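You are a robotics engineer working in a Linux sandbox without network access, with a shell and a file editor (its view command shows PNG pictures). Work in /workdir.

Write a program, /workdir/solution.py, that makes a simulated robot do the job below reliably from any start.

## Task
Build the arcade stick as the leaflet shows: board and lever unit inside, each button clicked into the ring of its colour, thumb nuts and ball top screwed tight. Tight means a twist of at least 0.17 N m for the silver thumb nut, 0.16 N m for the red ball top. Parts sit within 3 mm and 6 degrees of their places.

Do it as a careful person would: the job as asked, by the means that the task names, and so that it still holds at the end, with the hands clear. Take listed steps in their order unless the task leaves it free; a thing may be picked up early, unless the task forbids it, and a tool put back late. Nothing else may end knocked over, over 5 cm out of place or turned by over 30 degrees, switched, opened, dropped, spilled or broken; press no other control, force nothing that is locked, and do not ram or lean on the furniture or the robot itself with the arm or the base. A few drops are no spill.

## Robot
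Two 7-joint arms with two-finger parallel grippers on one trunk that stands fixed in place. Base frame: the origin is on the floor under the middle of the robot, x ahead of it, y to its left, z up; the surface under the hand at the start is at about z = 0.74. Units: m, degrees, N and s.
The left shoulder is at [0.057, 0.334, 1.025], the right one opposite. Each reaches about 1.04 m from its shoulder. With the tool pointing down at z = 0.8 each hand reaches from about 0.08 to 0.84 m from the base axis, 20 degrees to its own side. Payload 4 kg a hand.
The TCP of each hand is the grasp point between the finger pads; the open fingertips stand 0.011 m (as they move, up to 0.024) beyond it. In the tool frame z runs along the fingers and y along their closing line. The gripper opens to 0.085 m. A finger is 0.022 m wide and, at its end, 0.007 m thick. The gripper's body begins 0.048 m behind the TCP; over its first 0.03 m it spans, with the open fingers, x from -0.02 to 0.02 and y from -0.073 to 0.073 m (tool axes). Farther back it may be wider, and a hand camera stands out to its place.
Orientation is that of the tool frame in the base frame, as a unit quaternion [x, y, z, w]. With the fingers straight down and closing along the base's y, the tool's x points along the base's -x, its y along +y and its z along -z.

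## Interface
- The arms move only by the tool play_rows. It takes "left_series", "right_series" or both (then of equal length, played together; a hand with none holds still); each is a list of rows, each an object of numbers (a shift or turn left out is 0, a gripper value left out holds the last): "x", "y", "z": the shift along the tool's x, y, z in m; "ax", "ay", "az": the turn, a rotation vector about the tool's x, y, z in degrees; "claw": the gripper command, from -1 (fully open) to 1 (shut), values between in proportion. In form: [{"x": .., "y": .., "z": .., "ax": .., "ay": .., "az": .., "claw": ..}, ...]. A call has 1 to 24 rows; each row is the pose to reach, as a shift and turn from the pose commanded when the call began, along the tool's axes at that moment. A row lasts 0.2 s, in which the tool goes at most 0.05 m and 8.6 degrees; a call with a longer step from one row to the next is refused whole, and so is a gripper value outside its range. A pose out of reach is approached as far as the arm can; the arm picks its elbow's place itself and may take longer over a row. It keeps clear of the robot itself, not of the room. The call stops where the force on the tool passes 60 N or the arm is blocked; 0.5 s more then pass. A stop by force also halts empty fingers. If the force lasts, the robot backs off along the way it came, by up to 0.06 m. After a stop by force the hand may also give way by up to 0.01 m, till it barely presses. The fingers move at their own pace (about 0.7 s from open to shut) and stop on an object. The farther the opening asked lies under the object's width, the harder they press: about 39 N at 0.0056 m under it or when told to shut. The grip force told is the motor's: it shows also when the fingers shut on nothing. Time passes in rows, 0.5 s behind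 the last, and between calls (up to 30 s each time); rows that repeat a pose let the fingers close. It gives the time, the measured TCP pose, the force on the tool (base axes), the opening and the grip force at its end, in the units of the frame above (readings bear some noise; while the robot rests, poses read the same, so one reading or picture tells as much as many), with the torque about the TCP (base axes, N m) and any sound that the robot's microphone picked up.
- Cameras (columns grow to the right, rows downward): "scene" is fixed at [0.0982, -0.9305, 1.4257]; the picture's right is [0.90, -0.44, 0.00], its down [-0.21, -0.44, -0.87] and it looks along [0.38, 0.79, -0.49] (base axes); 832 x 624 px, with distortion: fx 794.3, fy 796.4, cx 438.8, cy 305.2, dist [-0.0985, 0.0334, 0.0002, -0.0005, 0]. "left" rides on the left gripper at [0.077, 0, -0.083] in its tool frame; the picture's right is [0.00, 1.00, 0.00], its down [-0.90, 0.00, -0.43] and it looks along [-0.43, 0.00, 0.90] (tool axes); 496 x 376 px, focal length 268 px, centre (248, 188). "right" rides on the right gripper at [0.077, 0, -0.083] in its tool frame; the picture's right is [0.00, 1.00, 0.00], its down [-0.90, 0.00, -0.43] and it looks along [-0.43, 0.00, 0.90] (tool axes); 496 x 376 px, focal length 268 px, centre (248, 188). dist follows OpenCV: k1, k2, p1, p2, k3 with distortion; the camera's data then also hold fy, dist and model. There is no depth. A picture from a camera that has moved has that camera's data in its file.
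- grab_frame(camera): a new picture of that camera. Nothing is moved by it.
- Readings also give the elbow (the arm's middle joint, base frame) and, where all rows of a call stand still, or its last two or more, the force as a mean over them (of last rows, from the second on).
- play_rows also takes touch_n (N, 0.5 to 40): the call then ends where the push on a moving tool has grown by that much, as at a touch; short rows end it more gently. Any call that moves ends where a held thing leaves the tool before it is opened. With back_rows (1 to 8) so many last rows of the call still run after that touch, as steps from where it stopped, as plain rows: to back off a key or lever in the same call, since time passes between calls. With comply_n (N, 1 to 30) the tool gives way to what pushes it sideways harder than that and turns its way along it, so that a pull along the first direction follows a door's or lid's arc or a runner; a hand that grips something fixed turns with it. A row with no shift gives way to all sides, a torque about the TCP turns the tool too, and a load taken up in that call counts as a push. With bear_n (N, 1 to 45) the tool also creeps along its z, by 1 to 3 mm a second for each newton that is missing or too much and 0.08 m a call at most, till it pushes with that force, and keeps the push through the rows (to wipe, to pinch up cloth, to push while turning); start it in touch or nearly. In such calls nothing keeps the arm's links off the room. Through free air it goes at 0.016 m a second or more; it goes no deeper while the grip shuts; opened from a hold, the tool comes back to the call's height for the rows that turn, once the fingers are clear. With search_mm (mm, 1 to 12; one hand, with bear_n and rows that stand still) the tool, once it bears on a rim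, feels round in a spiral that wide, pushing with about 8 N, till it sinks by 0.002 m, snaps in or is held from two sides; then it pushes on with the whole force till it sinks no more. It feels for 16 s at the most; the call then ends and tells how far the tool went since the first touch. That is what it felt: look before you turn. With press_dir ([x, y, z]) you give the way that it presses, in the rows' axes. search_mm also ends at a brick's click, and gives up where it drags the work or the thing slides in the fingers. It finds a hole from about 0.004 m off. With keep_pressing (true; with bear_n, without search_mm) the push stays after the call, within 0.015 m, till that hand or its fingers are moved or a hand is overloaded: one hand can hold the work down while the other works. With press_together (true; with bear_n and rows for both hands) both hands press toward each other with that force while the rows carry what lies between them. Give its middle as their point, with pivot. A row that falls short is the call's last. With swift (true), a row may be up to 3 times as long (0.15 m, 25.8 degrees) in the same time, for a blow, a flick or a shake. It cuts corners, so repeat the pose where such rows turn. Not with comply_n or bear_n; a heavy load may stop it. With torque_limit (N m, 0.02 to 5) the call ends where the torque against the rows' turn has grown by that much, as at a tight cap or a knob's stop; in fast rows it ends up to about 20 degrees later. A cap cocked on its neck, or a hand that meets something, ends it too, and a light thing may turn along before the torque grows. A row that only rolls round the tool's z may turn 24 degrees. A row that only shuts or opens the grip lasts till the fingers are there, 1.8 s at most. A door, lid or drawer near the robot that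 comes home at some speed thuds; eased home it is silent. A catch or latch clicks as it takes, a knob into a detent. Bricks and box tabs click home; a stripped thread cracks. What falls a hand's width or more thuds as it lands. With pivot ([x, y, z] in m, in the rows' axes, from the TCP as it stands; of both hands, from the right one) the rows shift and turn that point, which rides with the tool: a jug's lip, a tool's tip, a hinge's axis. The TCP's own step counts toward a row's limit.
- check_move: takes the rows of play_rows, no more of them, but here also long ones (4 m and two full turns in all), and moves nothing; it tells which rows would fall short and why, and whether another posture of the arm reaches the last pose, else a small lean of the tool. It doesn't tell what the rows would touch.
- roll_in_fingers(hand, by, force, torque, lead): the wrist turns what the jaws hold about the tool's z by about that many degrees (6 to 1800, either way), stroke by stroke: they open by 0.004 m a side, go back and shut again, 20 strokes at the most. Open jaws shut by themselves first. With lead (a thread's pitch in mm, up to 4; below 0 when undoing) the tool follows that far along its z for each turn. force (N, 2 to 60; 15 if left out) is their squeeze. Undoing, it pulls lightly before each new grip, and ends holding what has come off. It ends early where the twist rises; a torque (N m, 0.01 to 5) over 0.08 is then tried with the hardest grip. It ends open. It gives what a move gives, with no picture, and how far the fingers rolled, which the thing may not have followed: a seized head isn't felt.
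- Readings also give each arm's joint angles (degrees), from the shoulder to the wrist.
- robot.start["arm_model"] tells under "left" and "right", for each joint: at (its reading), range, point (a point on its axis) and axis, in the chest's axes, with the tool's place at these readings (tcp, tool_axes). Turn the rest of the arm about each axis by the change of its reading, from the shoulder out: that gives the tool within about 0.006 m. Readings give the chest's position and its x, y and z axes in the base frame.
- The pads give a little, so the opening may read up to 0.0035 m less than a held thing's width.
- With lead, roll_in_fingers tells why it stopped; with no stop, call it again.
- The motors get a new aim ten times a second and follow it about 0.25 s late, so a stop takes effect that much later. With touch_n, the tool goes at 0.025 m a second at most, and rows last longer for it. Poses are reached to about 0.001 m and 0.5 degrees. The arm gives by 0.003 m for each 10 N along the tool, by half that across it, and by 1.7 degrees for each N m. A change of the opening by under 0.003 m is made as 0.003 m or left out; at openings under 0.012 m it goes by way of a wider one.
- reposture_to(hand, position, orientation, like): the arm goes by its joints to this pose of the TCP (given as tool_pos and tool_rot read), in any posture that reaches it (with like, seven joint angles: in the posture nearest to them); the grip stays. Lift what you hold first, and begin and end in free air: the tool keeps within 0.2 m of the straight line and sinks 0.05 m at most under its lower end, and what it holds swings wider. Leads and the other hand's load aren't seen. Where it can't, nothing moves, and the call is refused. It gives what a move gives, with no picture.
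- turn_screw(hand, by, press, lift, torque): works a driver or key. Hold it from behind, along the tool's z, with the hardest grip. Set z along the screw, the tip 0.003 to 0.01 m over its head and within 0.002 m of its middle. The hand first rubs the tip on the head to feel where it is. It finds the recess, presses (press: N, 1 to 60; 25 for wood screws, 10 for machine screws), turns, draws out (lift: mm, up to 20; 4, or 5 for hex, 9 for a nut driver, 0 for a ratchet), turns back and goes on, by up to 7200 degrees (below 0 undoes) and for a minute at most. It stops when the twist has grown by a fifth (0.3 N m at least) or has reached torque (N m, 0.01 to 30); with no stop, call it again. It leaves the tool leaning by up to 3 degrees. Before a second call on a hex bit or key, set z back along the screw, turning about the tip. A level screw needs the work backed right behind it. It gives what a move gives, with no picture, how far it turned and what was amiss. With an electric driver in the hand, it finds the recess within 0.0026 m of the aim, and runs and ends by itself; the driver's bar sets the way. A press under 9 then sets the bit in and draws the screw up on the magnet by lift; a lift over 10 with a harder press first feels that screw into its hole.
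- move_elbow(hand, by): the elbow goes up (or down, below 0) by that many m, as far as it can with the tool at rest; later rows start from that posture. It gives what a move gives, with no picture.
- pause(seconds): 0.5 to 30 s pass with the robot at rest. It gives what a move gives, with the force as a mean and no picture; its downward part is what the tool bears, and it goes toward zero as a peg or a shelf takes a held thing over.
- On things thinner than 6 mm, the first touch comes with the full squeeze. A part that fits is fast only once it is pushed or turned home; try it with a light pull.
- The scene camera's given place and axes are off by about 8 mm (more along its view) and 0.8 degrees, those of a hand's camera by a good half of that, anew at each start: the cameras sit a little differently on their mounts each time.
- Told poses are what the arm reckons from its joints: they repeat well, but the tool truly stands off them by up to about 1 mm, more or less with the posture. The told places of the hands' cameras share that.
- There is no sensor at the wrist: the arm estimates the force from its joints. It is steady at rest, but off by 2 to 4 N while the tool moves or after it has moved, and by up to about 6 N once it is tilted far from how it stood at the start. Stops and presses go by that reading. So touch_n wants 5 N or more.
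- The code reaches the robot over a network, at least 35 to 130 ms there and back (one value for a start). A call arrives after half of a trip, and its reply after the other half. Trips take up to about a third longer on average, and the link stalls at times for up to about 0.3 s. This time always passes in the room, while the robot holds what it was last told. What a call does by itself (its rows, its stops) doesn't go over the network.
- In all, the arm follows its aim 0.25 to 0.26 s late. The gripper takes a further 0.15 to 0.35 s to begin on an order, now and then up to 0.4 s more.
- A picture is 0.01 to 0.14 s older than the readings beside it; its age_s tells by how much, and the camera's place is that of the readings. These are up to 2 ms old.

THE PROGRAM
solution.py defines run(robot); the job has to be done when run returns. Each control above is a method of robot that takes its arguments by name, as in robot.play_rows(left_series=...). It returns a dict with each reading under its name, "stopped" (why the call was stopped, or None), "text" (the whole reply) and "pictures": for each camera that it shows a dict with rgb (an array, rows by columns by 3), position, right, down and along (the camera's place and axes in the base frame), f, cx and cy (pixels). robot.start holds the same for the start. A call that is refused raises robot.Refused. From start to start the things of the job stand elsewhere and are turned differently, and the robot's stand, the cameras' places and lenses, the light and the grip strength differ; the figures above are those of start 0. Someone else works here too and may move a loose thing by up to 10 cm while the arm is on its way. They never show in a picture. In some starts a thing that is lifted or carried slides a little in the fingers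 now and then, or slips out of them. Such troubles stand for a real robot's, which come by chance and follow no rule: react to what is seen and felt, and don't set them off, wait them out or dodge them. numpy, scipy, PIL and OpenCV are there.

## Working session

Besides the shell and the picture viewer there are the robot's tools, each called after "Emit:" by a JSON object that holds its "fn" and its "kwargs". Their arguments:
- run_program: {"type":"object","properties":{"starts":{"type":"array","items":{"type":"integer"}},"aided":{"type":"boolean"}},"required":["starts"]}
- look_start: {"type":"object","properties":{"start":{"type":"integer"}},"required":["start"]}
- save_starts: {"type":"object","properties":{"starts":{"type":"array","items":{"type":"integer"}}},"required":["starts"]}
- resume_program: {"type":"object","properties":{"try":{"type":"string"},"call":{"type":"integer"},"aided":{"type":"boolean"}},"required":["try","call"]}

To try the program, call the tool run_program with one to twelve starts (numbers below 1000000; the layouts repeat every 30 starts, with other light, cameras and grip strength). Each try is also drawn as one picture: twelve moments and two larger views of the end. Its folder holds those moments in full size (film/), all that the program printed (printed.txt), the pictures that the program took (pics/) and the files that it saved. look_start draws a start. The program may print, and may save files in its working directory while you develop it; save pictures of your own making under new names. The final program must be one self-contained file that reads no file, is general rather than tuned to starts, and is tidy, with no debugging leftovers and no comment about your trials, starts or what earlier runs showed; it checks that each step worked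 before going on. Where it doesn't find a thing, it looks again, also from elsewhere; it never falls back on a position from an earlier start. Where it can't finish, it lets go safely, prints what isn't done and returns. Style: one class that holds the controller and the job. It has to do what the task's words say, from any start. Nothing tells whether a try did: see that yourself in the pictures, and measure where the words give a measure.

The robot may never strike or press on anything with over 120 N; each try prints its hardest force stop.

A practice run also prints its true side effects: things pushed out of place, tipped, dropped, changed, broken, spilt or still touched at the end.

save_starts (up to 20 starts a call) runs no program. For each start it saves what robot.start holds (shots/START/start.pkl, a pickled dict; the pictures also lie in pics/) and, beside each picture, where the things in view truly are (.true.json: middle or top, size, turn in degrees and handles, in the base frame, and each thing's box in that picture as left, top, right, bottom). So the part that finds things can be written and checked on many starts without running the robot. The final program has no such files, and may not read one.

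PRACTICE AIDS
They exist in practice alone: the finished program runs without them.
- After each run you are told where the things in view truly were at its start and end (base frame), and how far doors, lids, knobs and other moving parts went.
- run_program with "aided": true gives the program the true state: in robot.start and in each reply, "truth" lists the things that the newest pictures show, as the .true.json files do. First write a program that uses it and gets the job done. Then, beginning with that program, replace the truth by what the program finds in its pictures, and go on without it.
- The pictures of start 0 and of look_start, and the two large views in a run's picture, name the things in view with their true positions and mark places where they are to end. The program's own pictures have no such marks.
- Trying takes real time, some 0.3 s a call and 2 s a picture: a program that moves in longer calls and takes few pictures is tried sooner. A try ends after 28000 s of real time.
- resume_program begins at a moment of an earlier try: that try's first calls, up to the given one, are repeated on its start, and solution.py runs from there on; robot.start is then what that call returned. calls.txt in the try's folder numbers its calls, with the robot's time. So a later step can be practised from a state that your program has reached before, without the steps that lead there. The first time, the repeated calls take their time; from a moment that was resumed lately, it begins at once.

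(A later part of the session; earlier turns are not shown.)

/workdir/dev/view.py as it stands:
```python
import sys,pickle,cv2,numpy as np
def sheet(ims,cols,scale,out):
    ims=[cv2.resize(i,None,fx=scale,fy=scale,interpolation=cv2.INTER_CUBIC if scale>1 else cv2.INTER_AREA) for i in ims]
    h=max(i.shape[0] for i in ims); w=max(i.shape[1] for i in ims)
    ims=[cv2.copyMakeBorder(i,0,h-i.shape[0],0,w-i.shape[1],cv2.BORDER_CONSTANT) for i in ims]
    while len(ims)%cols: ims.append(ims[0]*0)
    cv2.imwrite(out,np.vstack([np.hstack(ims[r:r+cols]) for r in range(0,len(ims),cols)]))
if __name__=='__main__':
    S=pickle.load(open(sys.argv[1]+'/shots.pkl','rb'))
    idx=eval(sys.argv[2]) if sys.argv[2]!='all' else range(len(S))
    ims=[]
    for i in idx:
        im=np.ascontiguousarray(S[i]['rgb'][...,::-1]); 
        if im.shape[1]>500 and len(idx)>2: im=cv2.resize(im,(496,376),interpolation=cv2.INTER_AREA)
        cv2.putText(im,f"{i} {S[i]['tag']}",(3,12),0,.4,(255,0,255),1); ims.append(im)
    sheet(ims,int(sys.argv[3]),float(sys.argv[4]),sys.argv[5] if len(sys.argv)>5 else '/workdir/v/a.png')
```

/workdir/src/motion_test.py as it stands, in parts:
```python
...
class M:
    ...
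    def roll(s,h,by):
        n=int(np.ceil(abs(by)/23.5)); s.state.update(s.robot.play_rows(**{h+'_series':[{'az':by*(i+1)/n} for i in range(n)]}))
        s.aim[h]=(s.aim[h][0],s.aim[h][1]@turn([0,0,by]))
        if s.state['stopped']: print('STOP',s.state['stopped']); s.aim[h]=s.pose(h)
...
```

```bash
mkdir -p /workdir/src/parts && cd /workdir && cat > src/parts/a_geometry.py <<'EOF'
"""Builds the arcade stick in the order of its leaflet.

The left hand does the assembly; the right hand brings over what the left cannot reach.
Lengths are millimetres, angles degrees and poses 4 x 4 matrices in the base frame.
"""
from types import SimpleNamespace

import cv2
import numpy as np
from scipy.spatial.transform import Rotation

# ---------------------------------------------------------------------------- geometry


def turn(vector):
    return Rotation.from_rotvec(vector, degrees=True).as_matrix()


def turn_of(matrix):
    return Rotation.from_matrix(matrix[:3, :3]).as_rotvec(degrees=True)


def frame(position=(0, 0, 0), rotation=np.eye(3)):
    pose = np.eye(4)
    pose[:3, :3], pose[:3, 3] = rotation, position
    return pose


def upright(position, yaw=0.0):
    return frame(position, turn([0, 0, yaw]))


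def shifted(pose, shift):
    return frame(shift) @ pose


def raised(pose, height):
    return shifted(pose, (0, 0, height))


def turned(pose, vector, about):
    return frame(about, turn(vector)) @ shifted(pose, -np.asarray(about))


def origin(pose):
    return pose[:3, 3].copy()


def yaw_of(pose):
    return np.degrees(np.arctan2(-pose[0, 1], pose[1, 1]))


def tilt_of(pose):
    return np.degrees(np.arccos(np.clip(pose[2, 2], -1, 1)))


def placed(pose, points):
    return np.asarray(points, float) @ pose[:3, :3].T + pose[:3, 3]


def apart(first, second):
    """Level distance between the origins of two poses."""
    return np.linalg.norm(first[:2, 3] - second[:2, 3])


def wrap(angle):
    return (angle + 180) % 360 - 180


def circle(radius, z, x=0.0, y=0.0, count=32):
    angles = np.arange(count) * 2 * np.pi / count
    return np.column_stack([x + radius * np.cos(angles), y + radius * np.sin(angles), np.full(count, z)])


def rectangle(length, width, z, x=0.0, y=0.0):
    corners = ((-1, -1), (1, -1), (1, 1), (-1, 1))
    return np.array([(x + i * length / 2, y + j * width / 2, z) for i, j in corners], float)


def edges(outline, inside=0, spacing=5.0):
    """Rows of point, tangent and polarity along an outline; inside is 1 if it is brighter, -1 if darker."""
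    rows = []
    for start, end in zip(outline, np.roll(outline, -1, axis=0)):
        length = np.linalg.norm(end - start)
        count = max(1, int(length / spacing))
        rows += [[*(start + (end - start) * (k + 0.5) / count), *(end - start) / length, inside] for k in range(count)]
    return np.array(rows)


def block(xs, ys, zs):
    return np.stack(np.meshgrid(xs, ys, zs), -1).reshape(-1, 3).astype(float)


# ---------------------------------------------------------------------------- robot and parts

TABLE = 740.0
MAP_CORNER, MAP_SIZE = np.array([150.0, -650.0]), (950, 1700)
SHOULDER = {"left": np.array([60.0, 330.0, 1025.0]), "right": np.array([60.0, -330.0, 1025.0])}
ARM_REACH, WRIST_TO_TCP, FULL_OPENING = 722.0, 310.0, 85.0


def tip_reach(opening):
    """How far the fingertips stand beyond the TCP."""
    return np.sqrt(58.0 ** 2 - (opening / 2 - 5) ** 2) - 33.7


def finger_blocks(opening):
    """Half width, inner face, outer face and lower end of the stepped parts of the finger on the tool's +y."""
    half, tip = opening / 2, tip_reach(opening)
    return [(11, half, half + 8, tip), (11, half, half + 18, tip - 15), (20, half, half + 34, tip - 38)]


STUDS = [(-123, 78), (123, 78), (123, -78), (-123, -78)]
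PEGS = [(7, 24), (7, 4), (89, 14)]
SHAFT = (-78, -8)
RINGS = [("white", -8, 68), ("white", 31, 68),
         ("red", -8, 6), ("yellow", 31, 20), ("green", 70, 20), ("blue", 109, 16),
         ("red", -8, -33), ("yellow", 31, -19), ("green", 70, -19), ("blue", 109, -23)]
CASE_RIM, PANEL_TOP, REST_HEIGHT = 51.6, 5.0, 22.0
SEATS = {"board": frame((48, 14, 15)), "lever": frame((*SHAFT, 10.3)), "panel": frame((0, 0, CASE_RIM))}


def hole_radius(colour):
    return 12 if colour == "white" else 15


def model(solids, **details):
    """A thing in its own frame, whose origin is under its middle.

    solids are outlines filled down to the table, marks are edges seen from above, and hull holds the points
    whose outline is its silhouette. At the height face it shows patches: colour, sign, outlines and cut-outs.
    A round part is gripped across width with the fingertips at the height tips.
    """
    return SimpleNamespace(**{"solids": solids, "marks": np.zeros((0, 7)), "hull": None, "symmetry": 0, **details})


def round_model(colour, profile, face, tips, count=1, marks=(), patches=None):
    radius = max(r for r, _ in profile)
    around = [circle(radius + 8, 0)], [circle(radius + 3, 0)]
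    patches = patches or [(colour, 1, [circle(0.85 * radius, 0)], [])]
    solids = [circle(r, z) for r, z in profile]
    return model(solids, hull=np.vstack([edges(outline) for outline in solids]),
                 marks=np.vstack([np.zeros((0, 7)), *marks]), colour=colour, face=face, tips=tips, count=count,
                 width=2 * radius, patches=patches + [(colour, -1, *around), ("table", 1, *around)])


MODELS = {
    "case": model(
        [rectangle(280, 10, CASE_RIM, y=y) for y in (-90, 90)] + [rectangle(10, 190, CASE_RIM, x) for x in (-135, 135)]
        + [rectangle(280, 190, 10), rectangle(60, 60, 16, *SHAFT)] + [circle(2.5, 68, *stud) for stud in STUDS]
        + [rectangle(26, 26, CASE_RIM, *stud) for stud in STUDS],
        marks=np.vstack([edges(rectangle(280, 190, CASE_RIM)), edges(rectangle(260, 170, CASE_RIM), -1)]
                        + [edges(circle(5, 15, *peg), 1) for peg in PEGS]),
        face=CASE_RIM, symmetry=180,
        patches=[("wood", 1, [rectangle(280, 190, 0)], [rectangle(260, 170, 0)]),
                 ("wood", -1, [rectangle(304, 214, 0)], [rectangle(284, 194, 0)]),
                 ("table", -1, [rectangle(240, 150, 0)], [])]),
    "panel": model(
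        [rectangle(280, 190, PANEL_TOP)],
        marks=np.vstack([edges(circle(hole_radius(colour) + out, PANEL_TOP, x, y), inside)
                         for colour, x, y in RINGS for out, inside in ((4, 1), (0, -1))]
                        + [edges(rectangle(280, 190, PANEL_TOP), -1)]),
        face=PANEL_TOP, symmetry=360,
        patches=[(colour, 1, [circle(20, 0, x, y)], [circle(14, 0, x, y)]) for colour, x, y in RINGS[2:]]
        + [("purple", 1, [rectangle(280, 190, 0)], [rectangle(160, 95, 0, 50, -5)]),
           ("purple", -1, [rectangle(304, 214, 0)], [rectangle(284, 194, 0)])] * 2),
    "board": model(
        [rectangle(96, 45, 1.6)] + [rectangle(62, 8, 10.6, 1.2, y) for y in (-18.5, 18.5)],
        marks=np.vstack([edges(rectangle(96, 45, 1.6), 0, 3)]
                        + [edges(rectangle(62, 8, 10.6, 1.2, y), 0, 3) for y in (-18.5, 18.5)]
                        + [edges(circle(2.2, 1.6, x - 48, y - 14, 12), 1) for x, y in PEGS]),
        face=5.0, symmetry=360,
        patches=[("green", 1, [rectangle(96, 45, 0)], [rectangle(64, 10, 0, 1.2, 18.5)]),
                 ("green", -1, [rectangle(112, 61, 0)], [rectangle(100, 49, 0)])] * 2
        + [("pale", 1, [rectangle(62, 8, 0, 1.2, 18.5)], [])]),
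    "lever": model(
        [rectangle(54, 84, 41.2), circle(4.5, 69), circle(3, 80)],
        marks=np.vstack([edges(rectangle(54, 84, 41.2), 0, 3)]
                        + [edges(circle(2.8, 41.2, x, y, 12), -1) for x in (-19, 19) for y in (-19, 19)]),
        face=41.2, symmetry=180,
        patches=[("pale", 1, [rectangle(52, 82, 0)], []), ("pale", -1, [rectangle(78, 108, 0)], [rectangle(58, 88, 0)])]),
    **{colour: round_model(colour, [(14.6, 0), (16.5, 20.5), (16.5, 23.5), (12.5, 28.5), (5, 30)], 21, 16, 2,
                           [edges(circle(12.5, 28.5))]) for colour in ("red", "yellow", "green", "blue")},
    "white": round_model("pale", [(11.6, 0), (13.6, 19), (13.6, 22), (9.6, 27.3), (4, 28.5)], 22, 15, 2,
                         [edges(circle(9.6, 27.3))]),
    "nut": round_model("pale", [(12.5, 4), (12.5, 12.7)], 12.7, 4, 4,
                       [edges(circle(12.5, 12.7)), edges(circle(2.6, 12.7, count=16), -1)]),
    "cover": round_model("dark", [(7, 0), (7, 28.6)], 14, 16),
    "washer": round_model("dark", [(19, 0), (19, 2)], 2, -2.5, marks=[edges(circle(7.4, 2), 1)],
                          patches=[("dark", 1, [circle(17, 0)], [circle(9, 0)])]),
    "ball": round_model("red", [(17.4 * np.cos(angle), 15.5 + 17.4 * np.sin(angle))
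                                for angle in np.radians(np.arange(-60, 81, 10))], 15.5, 6),
    "spool": model([circle(20, 5), circle(10, 13), circle(6, 19)]),
    "rest": model([rectangle(14, 104, REST_HEIGHT, x) for x in (-70, 70)] + [rectangle(140, 14, 8)]),
}
ROUND = [kind for kind, shape in MODELS.items() if shape.hull is not None]
STANDS_AT = {"panel": REST_HEIGHT, "washer": 13.0}
EOF
cat > src/parts/b_vision.py <<'EOF'

# ---------------------------------------------------------------------------- pictures


def tones(rgb):
    """Per pixel the logarithms of red over green, green over blue and brightness."""
    logs = np.log(cv2.GaussianBlur(rgb.astype(np.float32), (0, 0), 0.8) + 4)
    return np.stack([logs[..., 0] - logs[..., 1], logs[..., 1] - logs[..., 2], logs.max(axis=2)], -1)


def colour_masks(rgb, table_tone):
    """Which pixels show each colour, with the oak of the table as the white balance."""
    red, yellow, light = np.moveaxis(tones(rgb) - table_tone + (0.13, 0.29, 0), -1, 0)
    strength, hue = np.hypot(red, yellow), np.degrees(np.arctan2(yellow, red))

    def coloured(middle, spread, least):
        return (abs(wrap(hue - middle)) < spread) & (strength > least) & (light > -1.9)

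    return {"table": (abs(red - 0.11) < 0.09) & (abs(yellow - 0.29) < 0.12) & (light > -1.2),
            "wood": coloured(56, 12, 0.35) & (red > 0.2), "red": coloured(3, 24, 0.3), "yellow": coloured(88, 16, 0.5),
            "green": coloured(148, 28, 0.25), "blue": coloured(228, 22, 0.3), "purple": coloured(285, 35, 0.14),
            "pale": (strength < 0.15) & (light > -0.8), "dark": (strength < 0.2) & (light < -0.65) | (light < -1.3)}


def project(view, points):
    local = placed(np.linalg.inv(view.camera), points)
    return local[..., :2] / np.maximum(local[..., 2:], 1.0) * view.focal + view.centre


def sample(image, pixels):
    pixels = pixels.astype(np.float32)
    return cv2.remap(image, pixels[..., 0], pixels[..., 1], cv2.INTER_CUBIC, borderMode=cv2.BORDER_REPLICATE)


def fill(image, outline, value):
    hull = cv2.convexHull(np.clip(np.round(outline[:, :2] * 8), -1e5, 1e5).astype(np.int32))
    cv2.fillConvexPoly(image, hull, float(value), shift=3)


def lookup(image, points):
    """The values of an image at the nearest pixels, 0 outside it."""
    cells = np.round(points[..., :2]).astype(int)
    inside = np.clip(cells, 0, np.array(image.shape[::-1]) - 1)
    return image[inside[..., 1], inside[..., 0]] * (cells == inside).all(axis=-1)


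def on_map(image, points):
    return lookup(image, points[..., :2] - MAP_CORNER)


def from_above(views, colour, height, cell):
    """A map of the level plane at that height: 1 where it shows the colour, -1 where not, 0 where unseen."""
    size = (MAP_SIZE[0] // cell, MAP_SIZE[1] // cell)
    plane = np.array([[cell, 0, MAP_CORNER[0]], [0, cell, MAP_CORNER[1]], [0, 0, height], [0, 0, 1]])
    total = 0
    for view in views:
        lens = np.array([[view.focal, 0, view.centre[0]], [0, view.focal, view.centre[1]], [0, 0, 1]])
        votes = np.dstack([view.clear * (2.0 * view.masks[colour] - 1), view.clear]).astype(np.float32)
        total += cv2.warpPerspective(votes, lens @ (np.linalg.inv(view.camera) @ plane)[:3], size,
                                     flags=cv2.INTER_LINEAR | cv2.WARP_INVERSE_MAP)
    return total[..., 0] / np.maximum(total[..., 1], 1)


def match_patches(views, kind, foot, least, cell=2):
    """Scores and poses, best first, at which the views show the colour patches of that kind of thing."""
    shape = MODELS[kind]
    half = int(max(np.linalg.norm(patch[2][0], axis=1).max() for patch in shape.patches) / cell) + 1
    maps = {colour: from_above(views, colour, foot + shape.face, cell) for colour in {p[0] for p in shape.patches}}
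    left, top, width, height = cv2.boundingRect(np.uint8(next(iter(maps.values())) != 0))
    best, best_yaw = np.full((height, width), -1, np.float32), np.zeros((height, width))
    for yaw in range(0, max(shape.symmetry, 1), 3):
        kernels = dict.fromkeys(maps, 0)
        for colour, sign, outlines, cutouts in shape.patches:
            patch = np.zeros((2 * half + 1,) * 2, np.float32)
            for value, group in ((1, outlines), (0, cutouts)):
                for outline in group:
                    fill(patch, outline @ turn([0, 0, -yaw]) / cell + half, value)
            kernels[colour] += sign * patch / patch.sum() / len(shape.patches)
        score = sum(cv2.filter2D(maps[colour][top:top + height, left:left + width], -1, kernels[colour],
                                 borderType=cv2.BORDER_CONSTANT) for colour in maps)
        best_yaw[score > best] = yaw
        best = np.maximum(best, score)
    found = []
    while best.size and best.max() > least and len(found) < 12:
        row, column = np.unravel_index(best.argmax(), best.shape)
        spot = MAP_CORNER + cell * np.array([left + column, top + row])
        found.append((best[row, column], upright((*spot, foot), best_yaw[row, column])))
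        cv2.circle(best, (int(column), int(row)), half, -1, -1)
    return found


def in_sight(view, points, relief):
    """Which points are in the picture and hidden neither by the hand nor by what stands on the table."""
    seen = lookup(view.clear, project(view, points)) > 0
    if relief is not None:
        rays = origin(view.camera) - points
        path = points[:, None] + rays[:, None] / rays[:, None, 2:] * np.arange(2.0, 80.0, 2.0)[:, None]
        seen &= (on_map(relief, path) < path[..., 2]).all(axis=1)
    return seen


def expected_edges(view, shape, pose):
    """Points, tangents and polarities of the edges that a thing shows to the view."""
    rows = shape.marks
    if shape.hull is not None:
        pixels = project(view, placed(pose, shape.hull[:, :3])).astype(np.float32)
        rows = np.vstack([rows, shape.hull[cv2.convexHull(pixels, returnPoints=False).ravel()]])
    return placed(pose, rows[:, :3]), rows[:, 3:6] @ pose[:3, :3].T, rows[:, 6]


def find_edges(view, points, tangents, inside, reach):
    """Normals of the expected edges, and the offset along them and contrast of the edge that the picture shows."""
    pixels = project(view, points)
    along = project(view, points + 0.1 * tangents) - pixels
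    normals = along[:, ::-1] * (-1, 1) / np.maximum(np.linalg.norm(along, axis=1, keepdims=True), 1e-9)
    steps = np.arange(-reach - 1, reach + 1.01, 0.5)
    profile = sample(view.image, pixels[:, None] + normals[:, None] * steps[:, None])
    change = profile[:, 2:] - profile[:, :-2]
    contrast = np.linalg.norm(change, axis=2) * (change.sum(axis=2) * inside[:, None] <= 0)
    before, at, after = contrast[:, :-2], contrast[:, 1:-1], contrast[:, 2:]
    peaks = at * ((at >= before) & (at >= after))
    best = np.arange(len(points)), np.argmax(peaks / (1 + (steps[2:-2] / reach) ** 2), axis=1)
    bend = np.minimum(before[best] - 2 * at[best] + after[best], -1e-6)
    offsets = steps[2:-2][best[1]] + np.clip(0.25 * (before[best] - after[best]) / bend, -0.25, 0.25)
    return normals, offsets, peaks[best]


def fit_edges(views, shape, pose, freedom, relief=None, reaches=(6, 4, 3, 2, 1.5), mount_freedom=(0,) * 6):
    """Moves a pose until the model's edges lie on those in the views.

    freedom is how far each of its shifts and turns may be off, mount_freedom the same for the camera on the hand.
    The result holds the pose, the change of the mount, how many edge points were in sight and the share of them met.
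    """
    scale = np.array([*freedom, *mount_freedom], float)
    result = SimpleNamespace(pose=pose, mount=np.eye(4), seen=0, support=0.0)
    gone = np.zeros(12)
    for reach in reaches:
        slopes, misses, contrasts = [], [], []
        for view in views:
            view = SimpleNamespace(**{**vars(view), "camera": view.camera @ result.mount})
            points, tangents, inside = expected_edges(view, shape, result.pose)
            seen = in_sight(view, points, relief)
            if not seen.any():
                continue
            points = points[seen]
            normals, offsets, contrast = find_edges(view, points, tangents[seen], inside[seen], reach)
            local = placed(np.linalg.inv(view.camera), points)
            depth = local[:, 2:]
            pull = np.column_stack([normals, -(normals * local[:, :2] / depth).sum(axis=1)]) * view.focal / depth
            push = pull @ view.camera[:3, :3].T
            slopes.append(np.hstack([push, np.radians(np.cross(points - origin(result.pose), push)),
                                     -pull, -np.radians(np.cross(local, pull))]) * scale)
            misses.append(offsets)
            contrasts.append(contrast)
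        if not slopes:
            return SimpleNamespace(pose=pose, mount=np.eye(4), seen=0, support=0.0)
        slopes, misses, met = np.vstack(slopes), np.concatenate(misses), np.concatenate(contrasts) > 5
        step = np.zeros(12)
        for spread in np.linspace(0.8, 0.2, 8) * reach:
            weighted = slopes.T * met / (1 + ((misses - slopes @ step) / spread) ** 2)
            step = np.linalg.solve(weighted @ slopes + np.eye(12), weighted @ misses - gone)
        gone += step
        change = step * scale
        result.pose = shifted(turned(result.pose, change[3:6], origin(result.pose)), change[:3])
        result.mount = result.mount @ frame(change[6:9], turn(change[9:]))
        result.seen, result.support = len(met), np.mean(met & (abs(misses - slopes @ step) < 0.9))
    return result


def draw_solids(relief, kind, pose):
    """Raises the map of heights to the top of a thing."""
    for outline in MODELS[kind].solids:
        points = placed(pose, outline)
        cells = points[:, :2] - MAP_CORNER
        low, high = np.maximum(cells.min(axis=0), 0).astype(int), np.maximum(cells.max(axis=0), 0).astype(int) + 2
        window = relief[low[1]:high[1], low[0]:high[0]]
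        if window.size:
            solid = np.zeros_like(window)
            fill(solid, cells - low, points[:, 2].max())
            np.maximum(window, solid, out=window)
EOF
cat > dev/lib.py <<'EOF'
import sys,glob,pickle,time; sys.path.insert(0,'/workdir/dev')
import view as VW
exec(open('/workdir/src/parts/a_geometry.py').read()+open('/workdir/src/parts/b_vision.py').read())
np.set_printoptions(linewidth=200,suppress=True,precision=2)
def mkview(s,mount=np.eye(4),margin=6):
    h=s['cam']; R=Rotation.from_matrix(np.array([s['right'],s['down'],s['along']]).T).as_matrix(); told=frame(1000*np.array(s['position']),R)
    v=SimpleNamespace(rgb=s['rgb'],image=cv2.GaussianBlur(s['rgb'].astype(np.float32),(0,0),.7),told=told,camera=told@mount,focal=s['f'],centre=np.array([s['cx'],s['cy']])-.5,tag=s['tag'],hand=h,
       tool=frame(1000*np.array(s['st'][h+'_tool_pos']),Rotation.from_quat(s['st'][h+'_tool_rot']).as_matrix()),opening=1000*s['st'][h+'_gripper_width'])
    v.clear=np.zeros(s['rgb'].shape[:2],np.uint8); v.clear[3:330,3:-3]=1
    for hw,a,b,z in finger_blocks(v.opening):
        for sd in(-1,1): fill(v.clear,project(v,placed(v.tool,block([-hw-margin,hw+margin],[sd*(a-margin),sd*(b+margin)],[z+margin,z-30]))),0)
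    return v
def tone(vs):
    F=np.concatenate([tones(v.rgb)[v.rgb.max(2)<250] for v in vs]); m=(F[:,0]+F[:,1]>.25)&(F[:,0]+F[:,1]<.9)&(F[:,2]>4.6); return np.median(F[m],0)
def truths(S):
    T={}
    for s in S:
        for t in s['st']['truth']: T[(t['name'],*t['centre'])]=t
    return list(T.values())
def draw(v,items,sc=2):
    im=cv2.resize(v.rgb[...,::-1],None,fx=sc,fy=sc,interpolation=cv2.INTER_CUBIC)
    for shape,pose in items:
        for u in project(v,expected_edges(v,MODELS[shape] if isinstance(shape,str) else shape,pose)[0]):
            if abs(u).max()<2000: cv2.circle(im,(int(round((u[0]+.5)*sc-.5)),int(round((u[1]+.5)*sc-.5))),1,(255,255,0),-1)
    return im
EOF
cat > dev/t1.py <<'EOF'
exec(open('dev/lib.py').read())
out={}; ims=[]
for d in sorted(glob.glob('runs/019_*')):
    S=pickle.load(open(d+'/shots.pkl','rb')); T=truths(S)
    V=[mkview(s) for s in S if s['cam']=='left']; sv=[v for v in V if v.tag=='survey']; tn=tone(sv)
    for v in V: v.masks=colour_masks(v.rgb,tn)
    line=d[-2:]
    for kind in('case','panel','board','lever'):
        t0=time.time(); F=match_patches(sv,kind,TABLE+STANDS_AT.get(kind,0),-.2); t=[t for t in T if kind in t['name']][0]
        r=fit_edges(sv,MODELS[kind],F[0][1],(5,5,0,0,0,3))
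        line+=f" | {kind} {F[0][0]:.2f}/{F[1][0] if len(F)>1 else -1:.2f} e{np.linalg.norm(r.pose[:2,3]-1000*np.array(t['centre'][:2])):.0f} {wrap(yaw_of(r.pose)-t['yaw']):.0f} s{r.support:.2f}"
        if kind=='panel': P=r.pose
    pv=[v for v in V if v.tag=='panel']
    r=fit_edges(V,MODELS['panel'],P,(5,5,0,0,0,3),mount_freedom=(5,5,5,.5,.5,.5),reaches=(12,10,8,6,4,3,2,1.5,1.5))
    print(line,origin(r.mount),turn_of(r.mount),f'{r.support:.2f}',r.pose[:2,3]-1000*np.array([t for t in T if 'panel' in t['name']][0]['centre'][:2])); out[d]=r.mount
    v=mkview([s for s in S if s['cam']=='left'][0],r.mount); v.rgb=np.sort([x.rgb for x in sv],0)[-2]
    im=draw(v,[],4)
    for sd in(-1,1):
        for u in project(v,placed(v.tool,block([-11,11],[sd*v.opening/2,sd*(v.opening/2+7)],tip_reach(v.opening)-np.arange(0,31,5)))): cv2.circle(im,tuple(((u+.5)*4).astype(int).tolist()),2,(0,0,255),-1)
    ims.append(np.hstack([im[860:1360,380:760],im[860:1360,1250:1630]]))
pickle.dump(out,open('dev/mounts19.pkl','wb')); VW.sheet(ims[:4],2,1,'v/a.png')
EOF
time python dev/t1.py
```

```text
31 | case 0.82/0.29 e2 -180 s0.38 | panel 0.54/0.06 e2 -0 s0.79 | board 0.76/0.39 e5 -0 s0.91 | lever 0.79/0.72 e5 179 s0.61 [-0.71  0.01  3.19] [ 0.   -0.25 -0.27] 0.97 [ 0.17 -0.25]
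32 | case 0.69/0.33 e11 180 s0.36 | panel 0.53/0.06 e3 -0 s0.67 | board 0.66/0.39 e4 -0 s0.62 | lever 0.96/0.65 e4 -179 s0.61 [-1.51  1.49 -2.96] [-0.12  0.49  0.13] 0.96 [ 1.06 -0.91]
33 | case 0.96/0.33 e4 180 s0.36 | panel 0.58/0.06 e6 0 s0.47 | board 0.39/0.39 e482 -44 s0.06 | lever 0.96/0.62 e5 -0 s0.76 [3.27 0.15 7.05] [-0.36 -0.05  0.11] 0.95 [-0.01  0.18]
34 | case 0.72/0.39 e6 -1 s0.37 | panel 0.44/0.06 e5 1 s0.39 | board 0.69/0.39 e5 -0 s0.45 | lever 0.94/0.60 e6 -180 s0.40 [ 1.08 -4.07 -8.12] [-0.11  0.   -0.02] 0.94 [0.18 0.46]
35 | case 0.87/0.33 e8 -179 s0.33 | panel 0.58/0.06 e7 -0 s0.46 | board 0.74/0.39 e4 -0 s0.56 | lever 0.95/0.70 e6 0 s0.45 [1.92 4.46 9.83] [ 0.04 -0.38  0.12] 0.96 [ 0.54 -0.27]
38 | case 0.71/0.29 e5 179 s0.32 | panel 0.42/0.06 e6 -1 s0.46 | board 0.66/0.39 e3 -0 s0.56 | lever 0.96/0.60 e2 -0 s0.76 [-1.53  1.91 -4.04] [-0.16 -0.25 -0.33] 0.96 [-0.46  0.03]
41 | case 0.83/0.30 e4 180 s0.53 | panel 0.60/0.06 e3 -0 s0.80 | board 0.83/0.39 e2 0 s0.92 | lever 0.57/0.56 e564 154 s0.31 [-1.79  4.87  1.63] [ 0.43  0.29 -0.41] 0.96 [0.46 0.06]
44 | case 0.88/0.39 e6 -180 s0.47 | panel 0.59/0.06 e6 -0 s0.88 | board 0.39/0.39 e479 123 s0.01 | lever 0.98/0.54 e5 180 s0.67 [0.24 0.97 4.63] [-0.54 -0.31 -0.38] 0.94 [ 0.32 -0.27]
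48 | case 0.86/0.38 e2 180 s0.58 | panel 0.58/0.06 e1 -0 s0.84 | board 0.80/0.39 e2 0 s0.91 | lever 0.61/0.58 e723 -109 s0.39 [-1.68  0.38  3.05] [-0.2   0.33  0.07] 0.95 [-1.21  0.36]
52 | case 0.92/0.33 e2 -180 s0.54 | panel 0.59/0.06 e2 -0 s0.89 | board 0.39/0.39 e479 -53 s0.07 | lever 0.87/0.59 e4 -180 s0.58 [ 2.21  2.9  -1.  ] [ 0.18 -0.18  0.2 ] 0.97 [ 0.68 -0.36]
54 | case 0.79/0.38 e4 180 s0.51 | panel 0.39/0.06 e6 1 s0.33 | board 0.76/0.39 e3 -1 s0.57 | lever 0.83/0.51 e4 180 s0.37 [ 3.63  0.96 11.29] [ 0.08 -0.19  0.23] 0.96 [ 0.44 -0.25]
56 | case 0.77/0.37 e10 -180 s0.26 | panel 0.44/0.06 e7 -0 s0.47 | board 0.53/0.39 e6 1 s0.60 | lever 0.96/0.58 e6 -179 s0.64 [ 2.99 -2.38 -9.22] [ 0.49 -0.79  0.49] 0.98 [-0.18  0.53]
real	1m46.237s
user	1m47.388s
sys	0m0.363s
```

View /workdir/v/a.png

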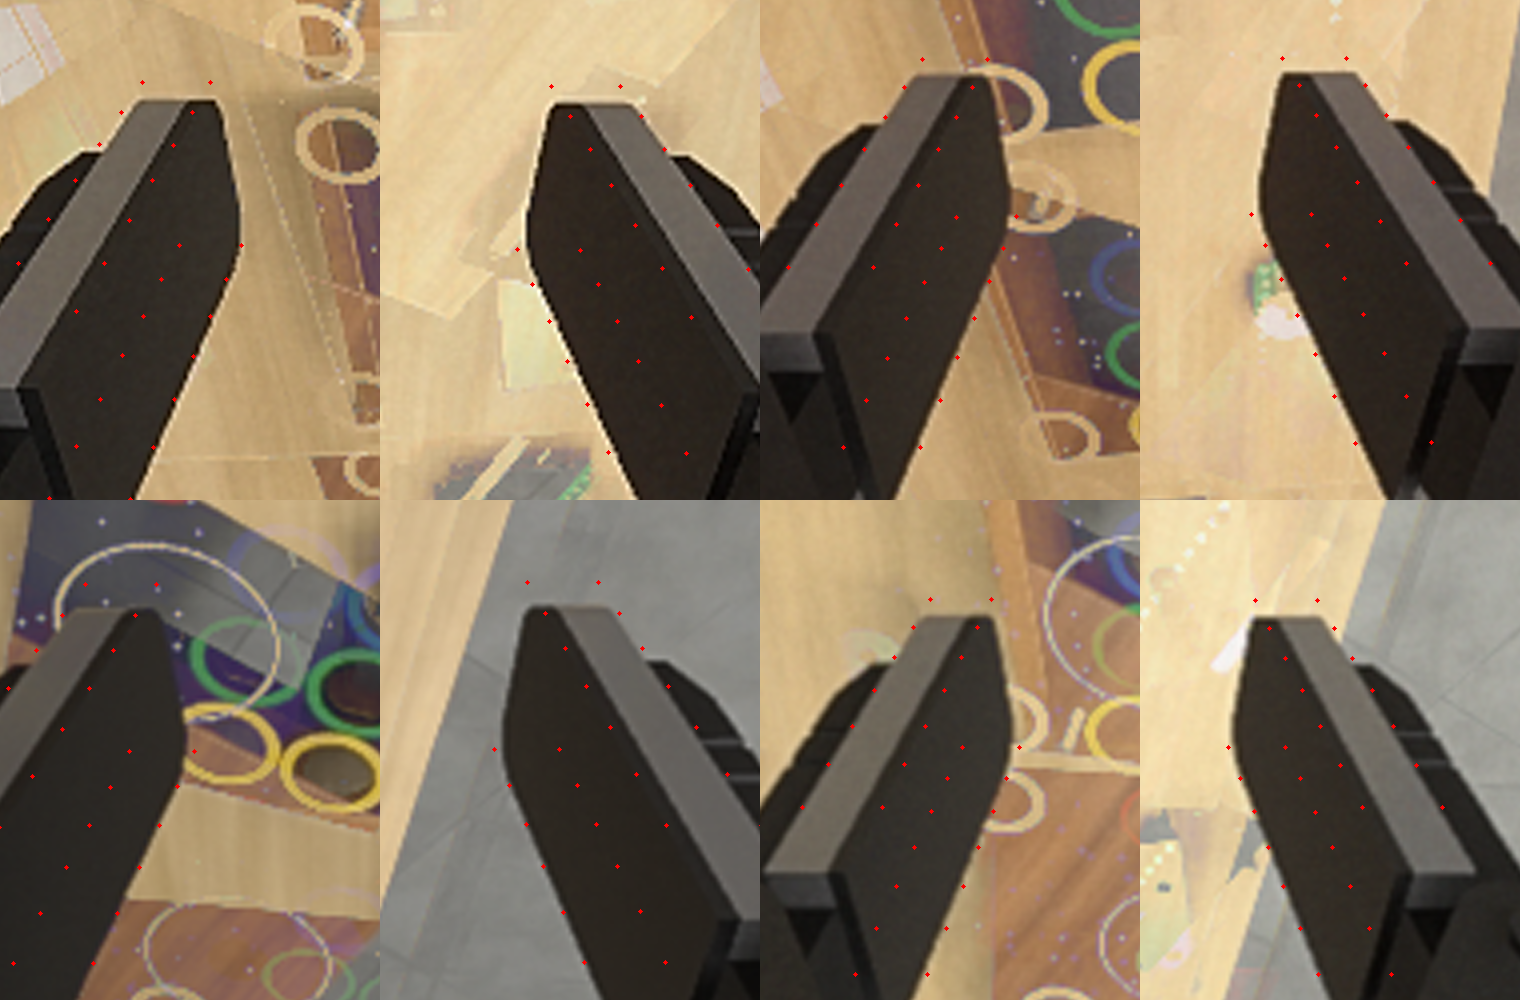

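```bash
cd /workdir && cat > dev/t2.py <<'EOF'
exec(open('dev/lib.py').read())
def pads(opening,inset=0,thick=6.8,hw=11,r=4.,dz=0):
    half,tip=opening/2+inset,tip_reach(opening)+dz; rows=[]; k=r*.29
    for side in(-1,1):
        for a,b in(((-hw,half,tip-28),(-hw,half,tip-6)),((-6,half,tip),(6,half,tip)),((hw-k,half+1.5,tip-k),(hw-k,half+5.5,tip-k))):
            a,b=np.array(a)*(1,side,1),np.array(b)*(1,side,1)
            rows+=[[*p,*(b-a)/np.linalg.norm(b-a),-side] for p in np.linspace(a,b,10)]
    return model([],marks=np.array(rows))
M=pickle.load(open('dev/mounts19.pkl','rb')); ims=[]
for d in sorted(M):
    S=pickle.load(open(d+'/shots.pkl','rb')); line=d[-2:]
    for h in('left','right'):
        sv=[mkview(s) for s in S if s['cam']==h and s['tag']=='survey']; v=sv[0]
        v.image=np.minimum(np.max([x.image for x in sv],0),110); v.rgb=v.image.astype(np.uint8)*2; v.clear[:]=1
        r=fit_edges([v],pads(v.opening),v.tool,(0,)*6,mount_freedom=(5,5,8,0,0,0),reaches=(24,20,16,10,6,4,3,2,2))
        line+=f' {origin(r.mount)} {r.support:.2f}'
        if h=='left':
            v.camera=v.told@M[d]; q=fit_edges([v],pads(v.opening),v.tool,(3,3,3,0,0,0)); line+=f' pads in tool {origin(np.linalg.inv(v.tool)@q.pose)} f {v.focal} w {v.opening:.1f}'
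        v.camera=v.told@r.mount; ims.append(draw(v,[(pads(v.opening),v.tool)],2)[420:700,160:840])
    print(line)
VW.sheet(ims[:6],3,1,'v/a.png')
EOF
time python dev/t2.py
```

```text
31 [-1.31  1.    6.14] 0.48 pads in tool [ 0.7   1.19 -0.14] f 267.6 w 85.2 [-2.37  0.41  5.34] 0.60
32 [ 2.91  0.39 17.11] 0.17 pads in tool [0.01 0.06 0.73] f 267.6 w 85.1 [-0.41 13.27 19.75] 0.30
33 [ 1.04 -1.91 24.24] 0.12 pads in tool [-0.98 -0.1   0.91] f 267.6 w 85.3 [-1.39 -3.54  4.6 ] 0.03
34 [ 1.31 10.9  18.  ] 0.25 pads in tool [-0.48 -0.18  0.71] f 267.6 w 85.3 [ 2.21 -4.1  26.98] 0.17
35 [0.86 4.6  7.75] 0.37 pads in tool [-0.7   0.22  2.15] f 267.6 w 85.0 [ 1.17 -0.83 33.93] 0.07
38 [ 4.11  3.99 10.92] 0.28 pads in tool [-0.52 -0.33 -0.1 ] f 267.6 w 85.3 [ 2.65 -5.34 28.33] 0.17
41 [-1.4   2.41  3.19] 0.30 pads in tool [ 2.47  0.39 -1.86] f 267.6 w 85.3 [-0.08 -7.52 17.26] 0.14
44 [ 6.64 -4.77 16.76] 0.10 pads in tool [-0.1   0.14  1.03] f 267.6 w 85.2 [-1.9  -5.47 32.4 ] 0.18
48 [-1.9   0.25  3.09] 0.42 pads in tool [ 0.38  0.95 -0.2 ] f 267.6 w 85.3 [-0.08 -8.15 27.84] 0.17
52 [-5.18 -4.99 16.72] 0.18 pads in tool [-0.95  0.03  1.42] f 267.6 w 85.1 [-0.72 -0.7  38.03] 0.22
54 [2.31 1.8  9.63] 0.58 pads in tool [0.28 0.78 1.98] f 267.6 w 85.3 [-0.57 -2.97 22.72] 0.17
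56 [ 1.36 -7.28 20.12] 0.23 pads in tool [-2.07  0.16  0.9 ] f 267.6 w 85.1 [-3.93 -3.59 16.08] 0.08
real	0m1.228s
user	0m1.101s
sys	0m0.197s
```

View /workdir/v/a.png

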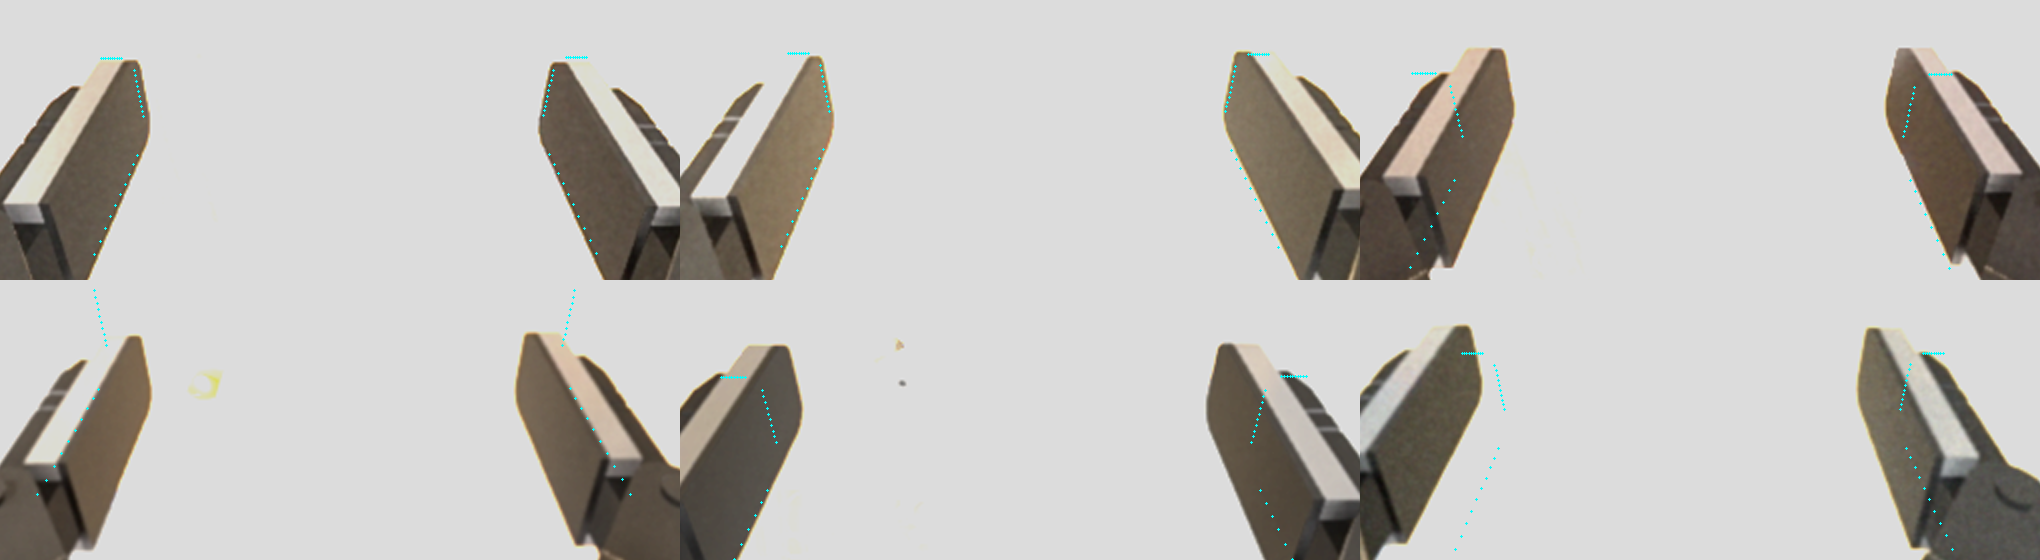

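```bash
cd /workdir && sed -i 's/for a,b in(((-hw,half,tip-28),(-hw,half,tip-6)),((-6,half,tip),(6,half,tip)),/for a,b in(((-hw,half,tip-6),(-hw,half,tip-28)),((6,half,tip),(-6,half,tip)),/; s/(hw-k,half+1.5,tip-k),(hw-k,half+5.5,tip-k)/(hw-k,half+1,tip-k),(hw-k,half+4,tip-k)/; s/,0),110)/,0),127)/' dev/t2.py && python dev/t2.py
```

```text
31 [-1.51  0.45  3.39] 0.83 pads in tool [0.54 0.46 0.07] f 267.6 w 85.2 [-2.5   0.02  3.27] 0.68
32 [-0.59  2.4  -1.71] 0.73 pads in tool [ 1.24  0.08 -0.82] f 267.6 w 85.1 [-0.08 -0.49 -5.02] 0.63
33 [3.14 0.69 7.61] 0.77 pads in tool [ 0.24 -0.05 -0.75] f 267.6 w 85.3 [ 6.07  2.01 -1.67] 0.63
34 [ 1.22 -3.21 -7.08] 0.72 pads in tool [ 1.04 -0.12 -0.73] f 267.6 w 85.3 [ 2.08  2.12 -5.93] 0.70
35 [ 1.13  5.03 10.31] 0.85 pads in tool [ 0.76 -0.07 -0.17] f 267.6 w 85.0 [1.11 1.86 2.19] 0.67
38 [-1.49  2.01 -2.19] 0.72 pads in tool [ 0.7  -0.39 -1.67] f 267.6 w 85.3 [ 0.09  0.54 -7.21] 0.73
41 [-1.36  4.51  2.2 ] 0.78 pads in tool [0.76 0.47 0.04] f 267.6 w 85.3 [ 3.39 -0.98 -8.44] 0.92
44 [-0.31  2.44  5.3 ] 0.62 pads in tool [ 0.96  0.09 -0.42] f 267.6 w 85.2 [-1.89 -1.63  3.72] 0.67
48 [-1.1   1.05  3.28] 0.80 pads in tool [ 0.41  0.08 -0.21] f 267.6 w 85.3 [-0.51 -4.32 -0.51] 0.75
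52 [ 1.68  2.71 -0.28] 0.83 pads in tool [ 0.49 -0.01 -0.42] f 267.6 w 85.1 [-0.73  4.5  -2.39] 0.85
54 [3.09 2.04 9.6 ] 0.90 pads in tool [ 0.34 -0.    2.02] f 267.6 w 85.3 [-2.63  0.01  5.23] 0.72
56 [ 1.02 -2.81 -7.88] 0.78 pads in tool [ 0.83 -0.26 -0.72] f 267.6 w 85.1 [2.66 0.14 0.04] 0.67
```

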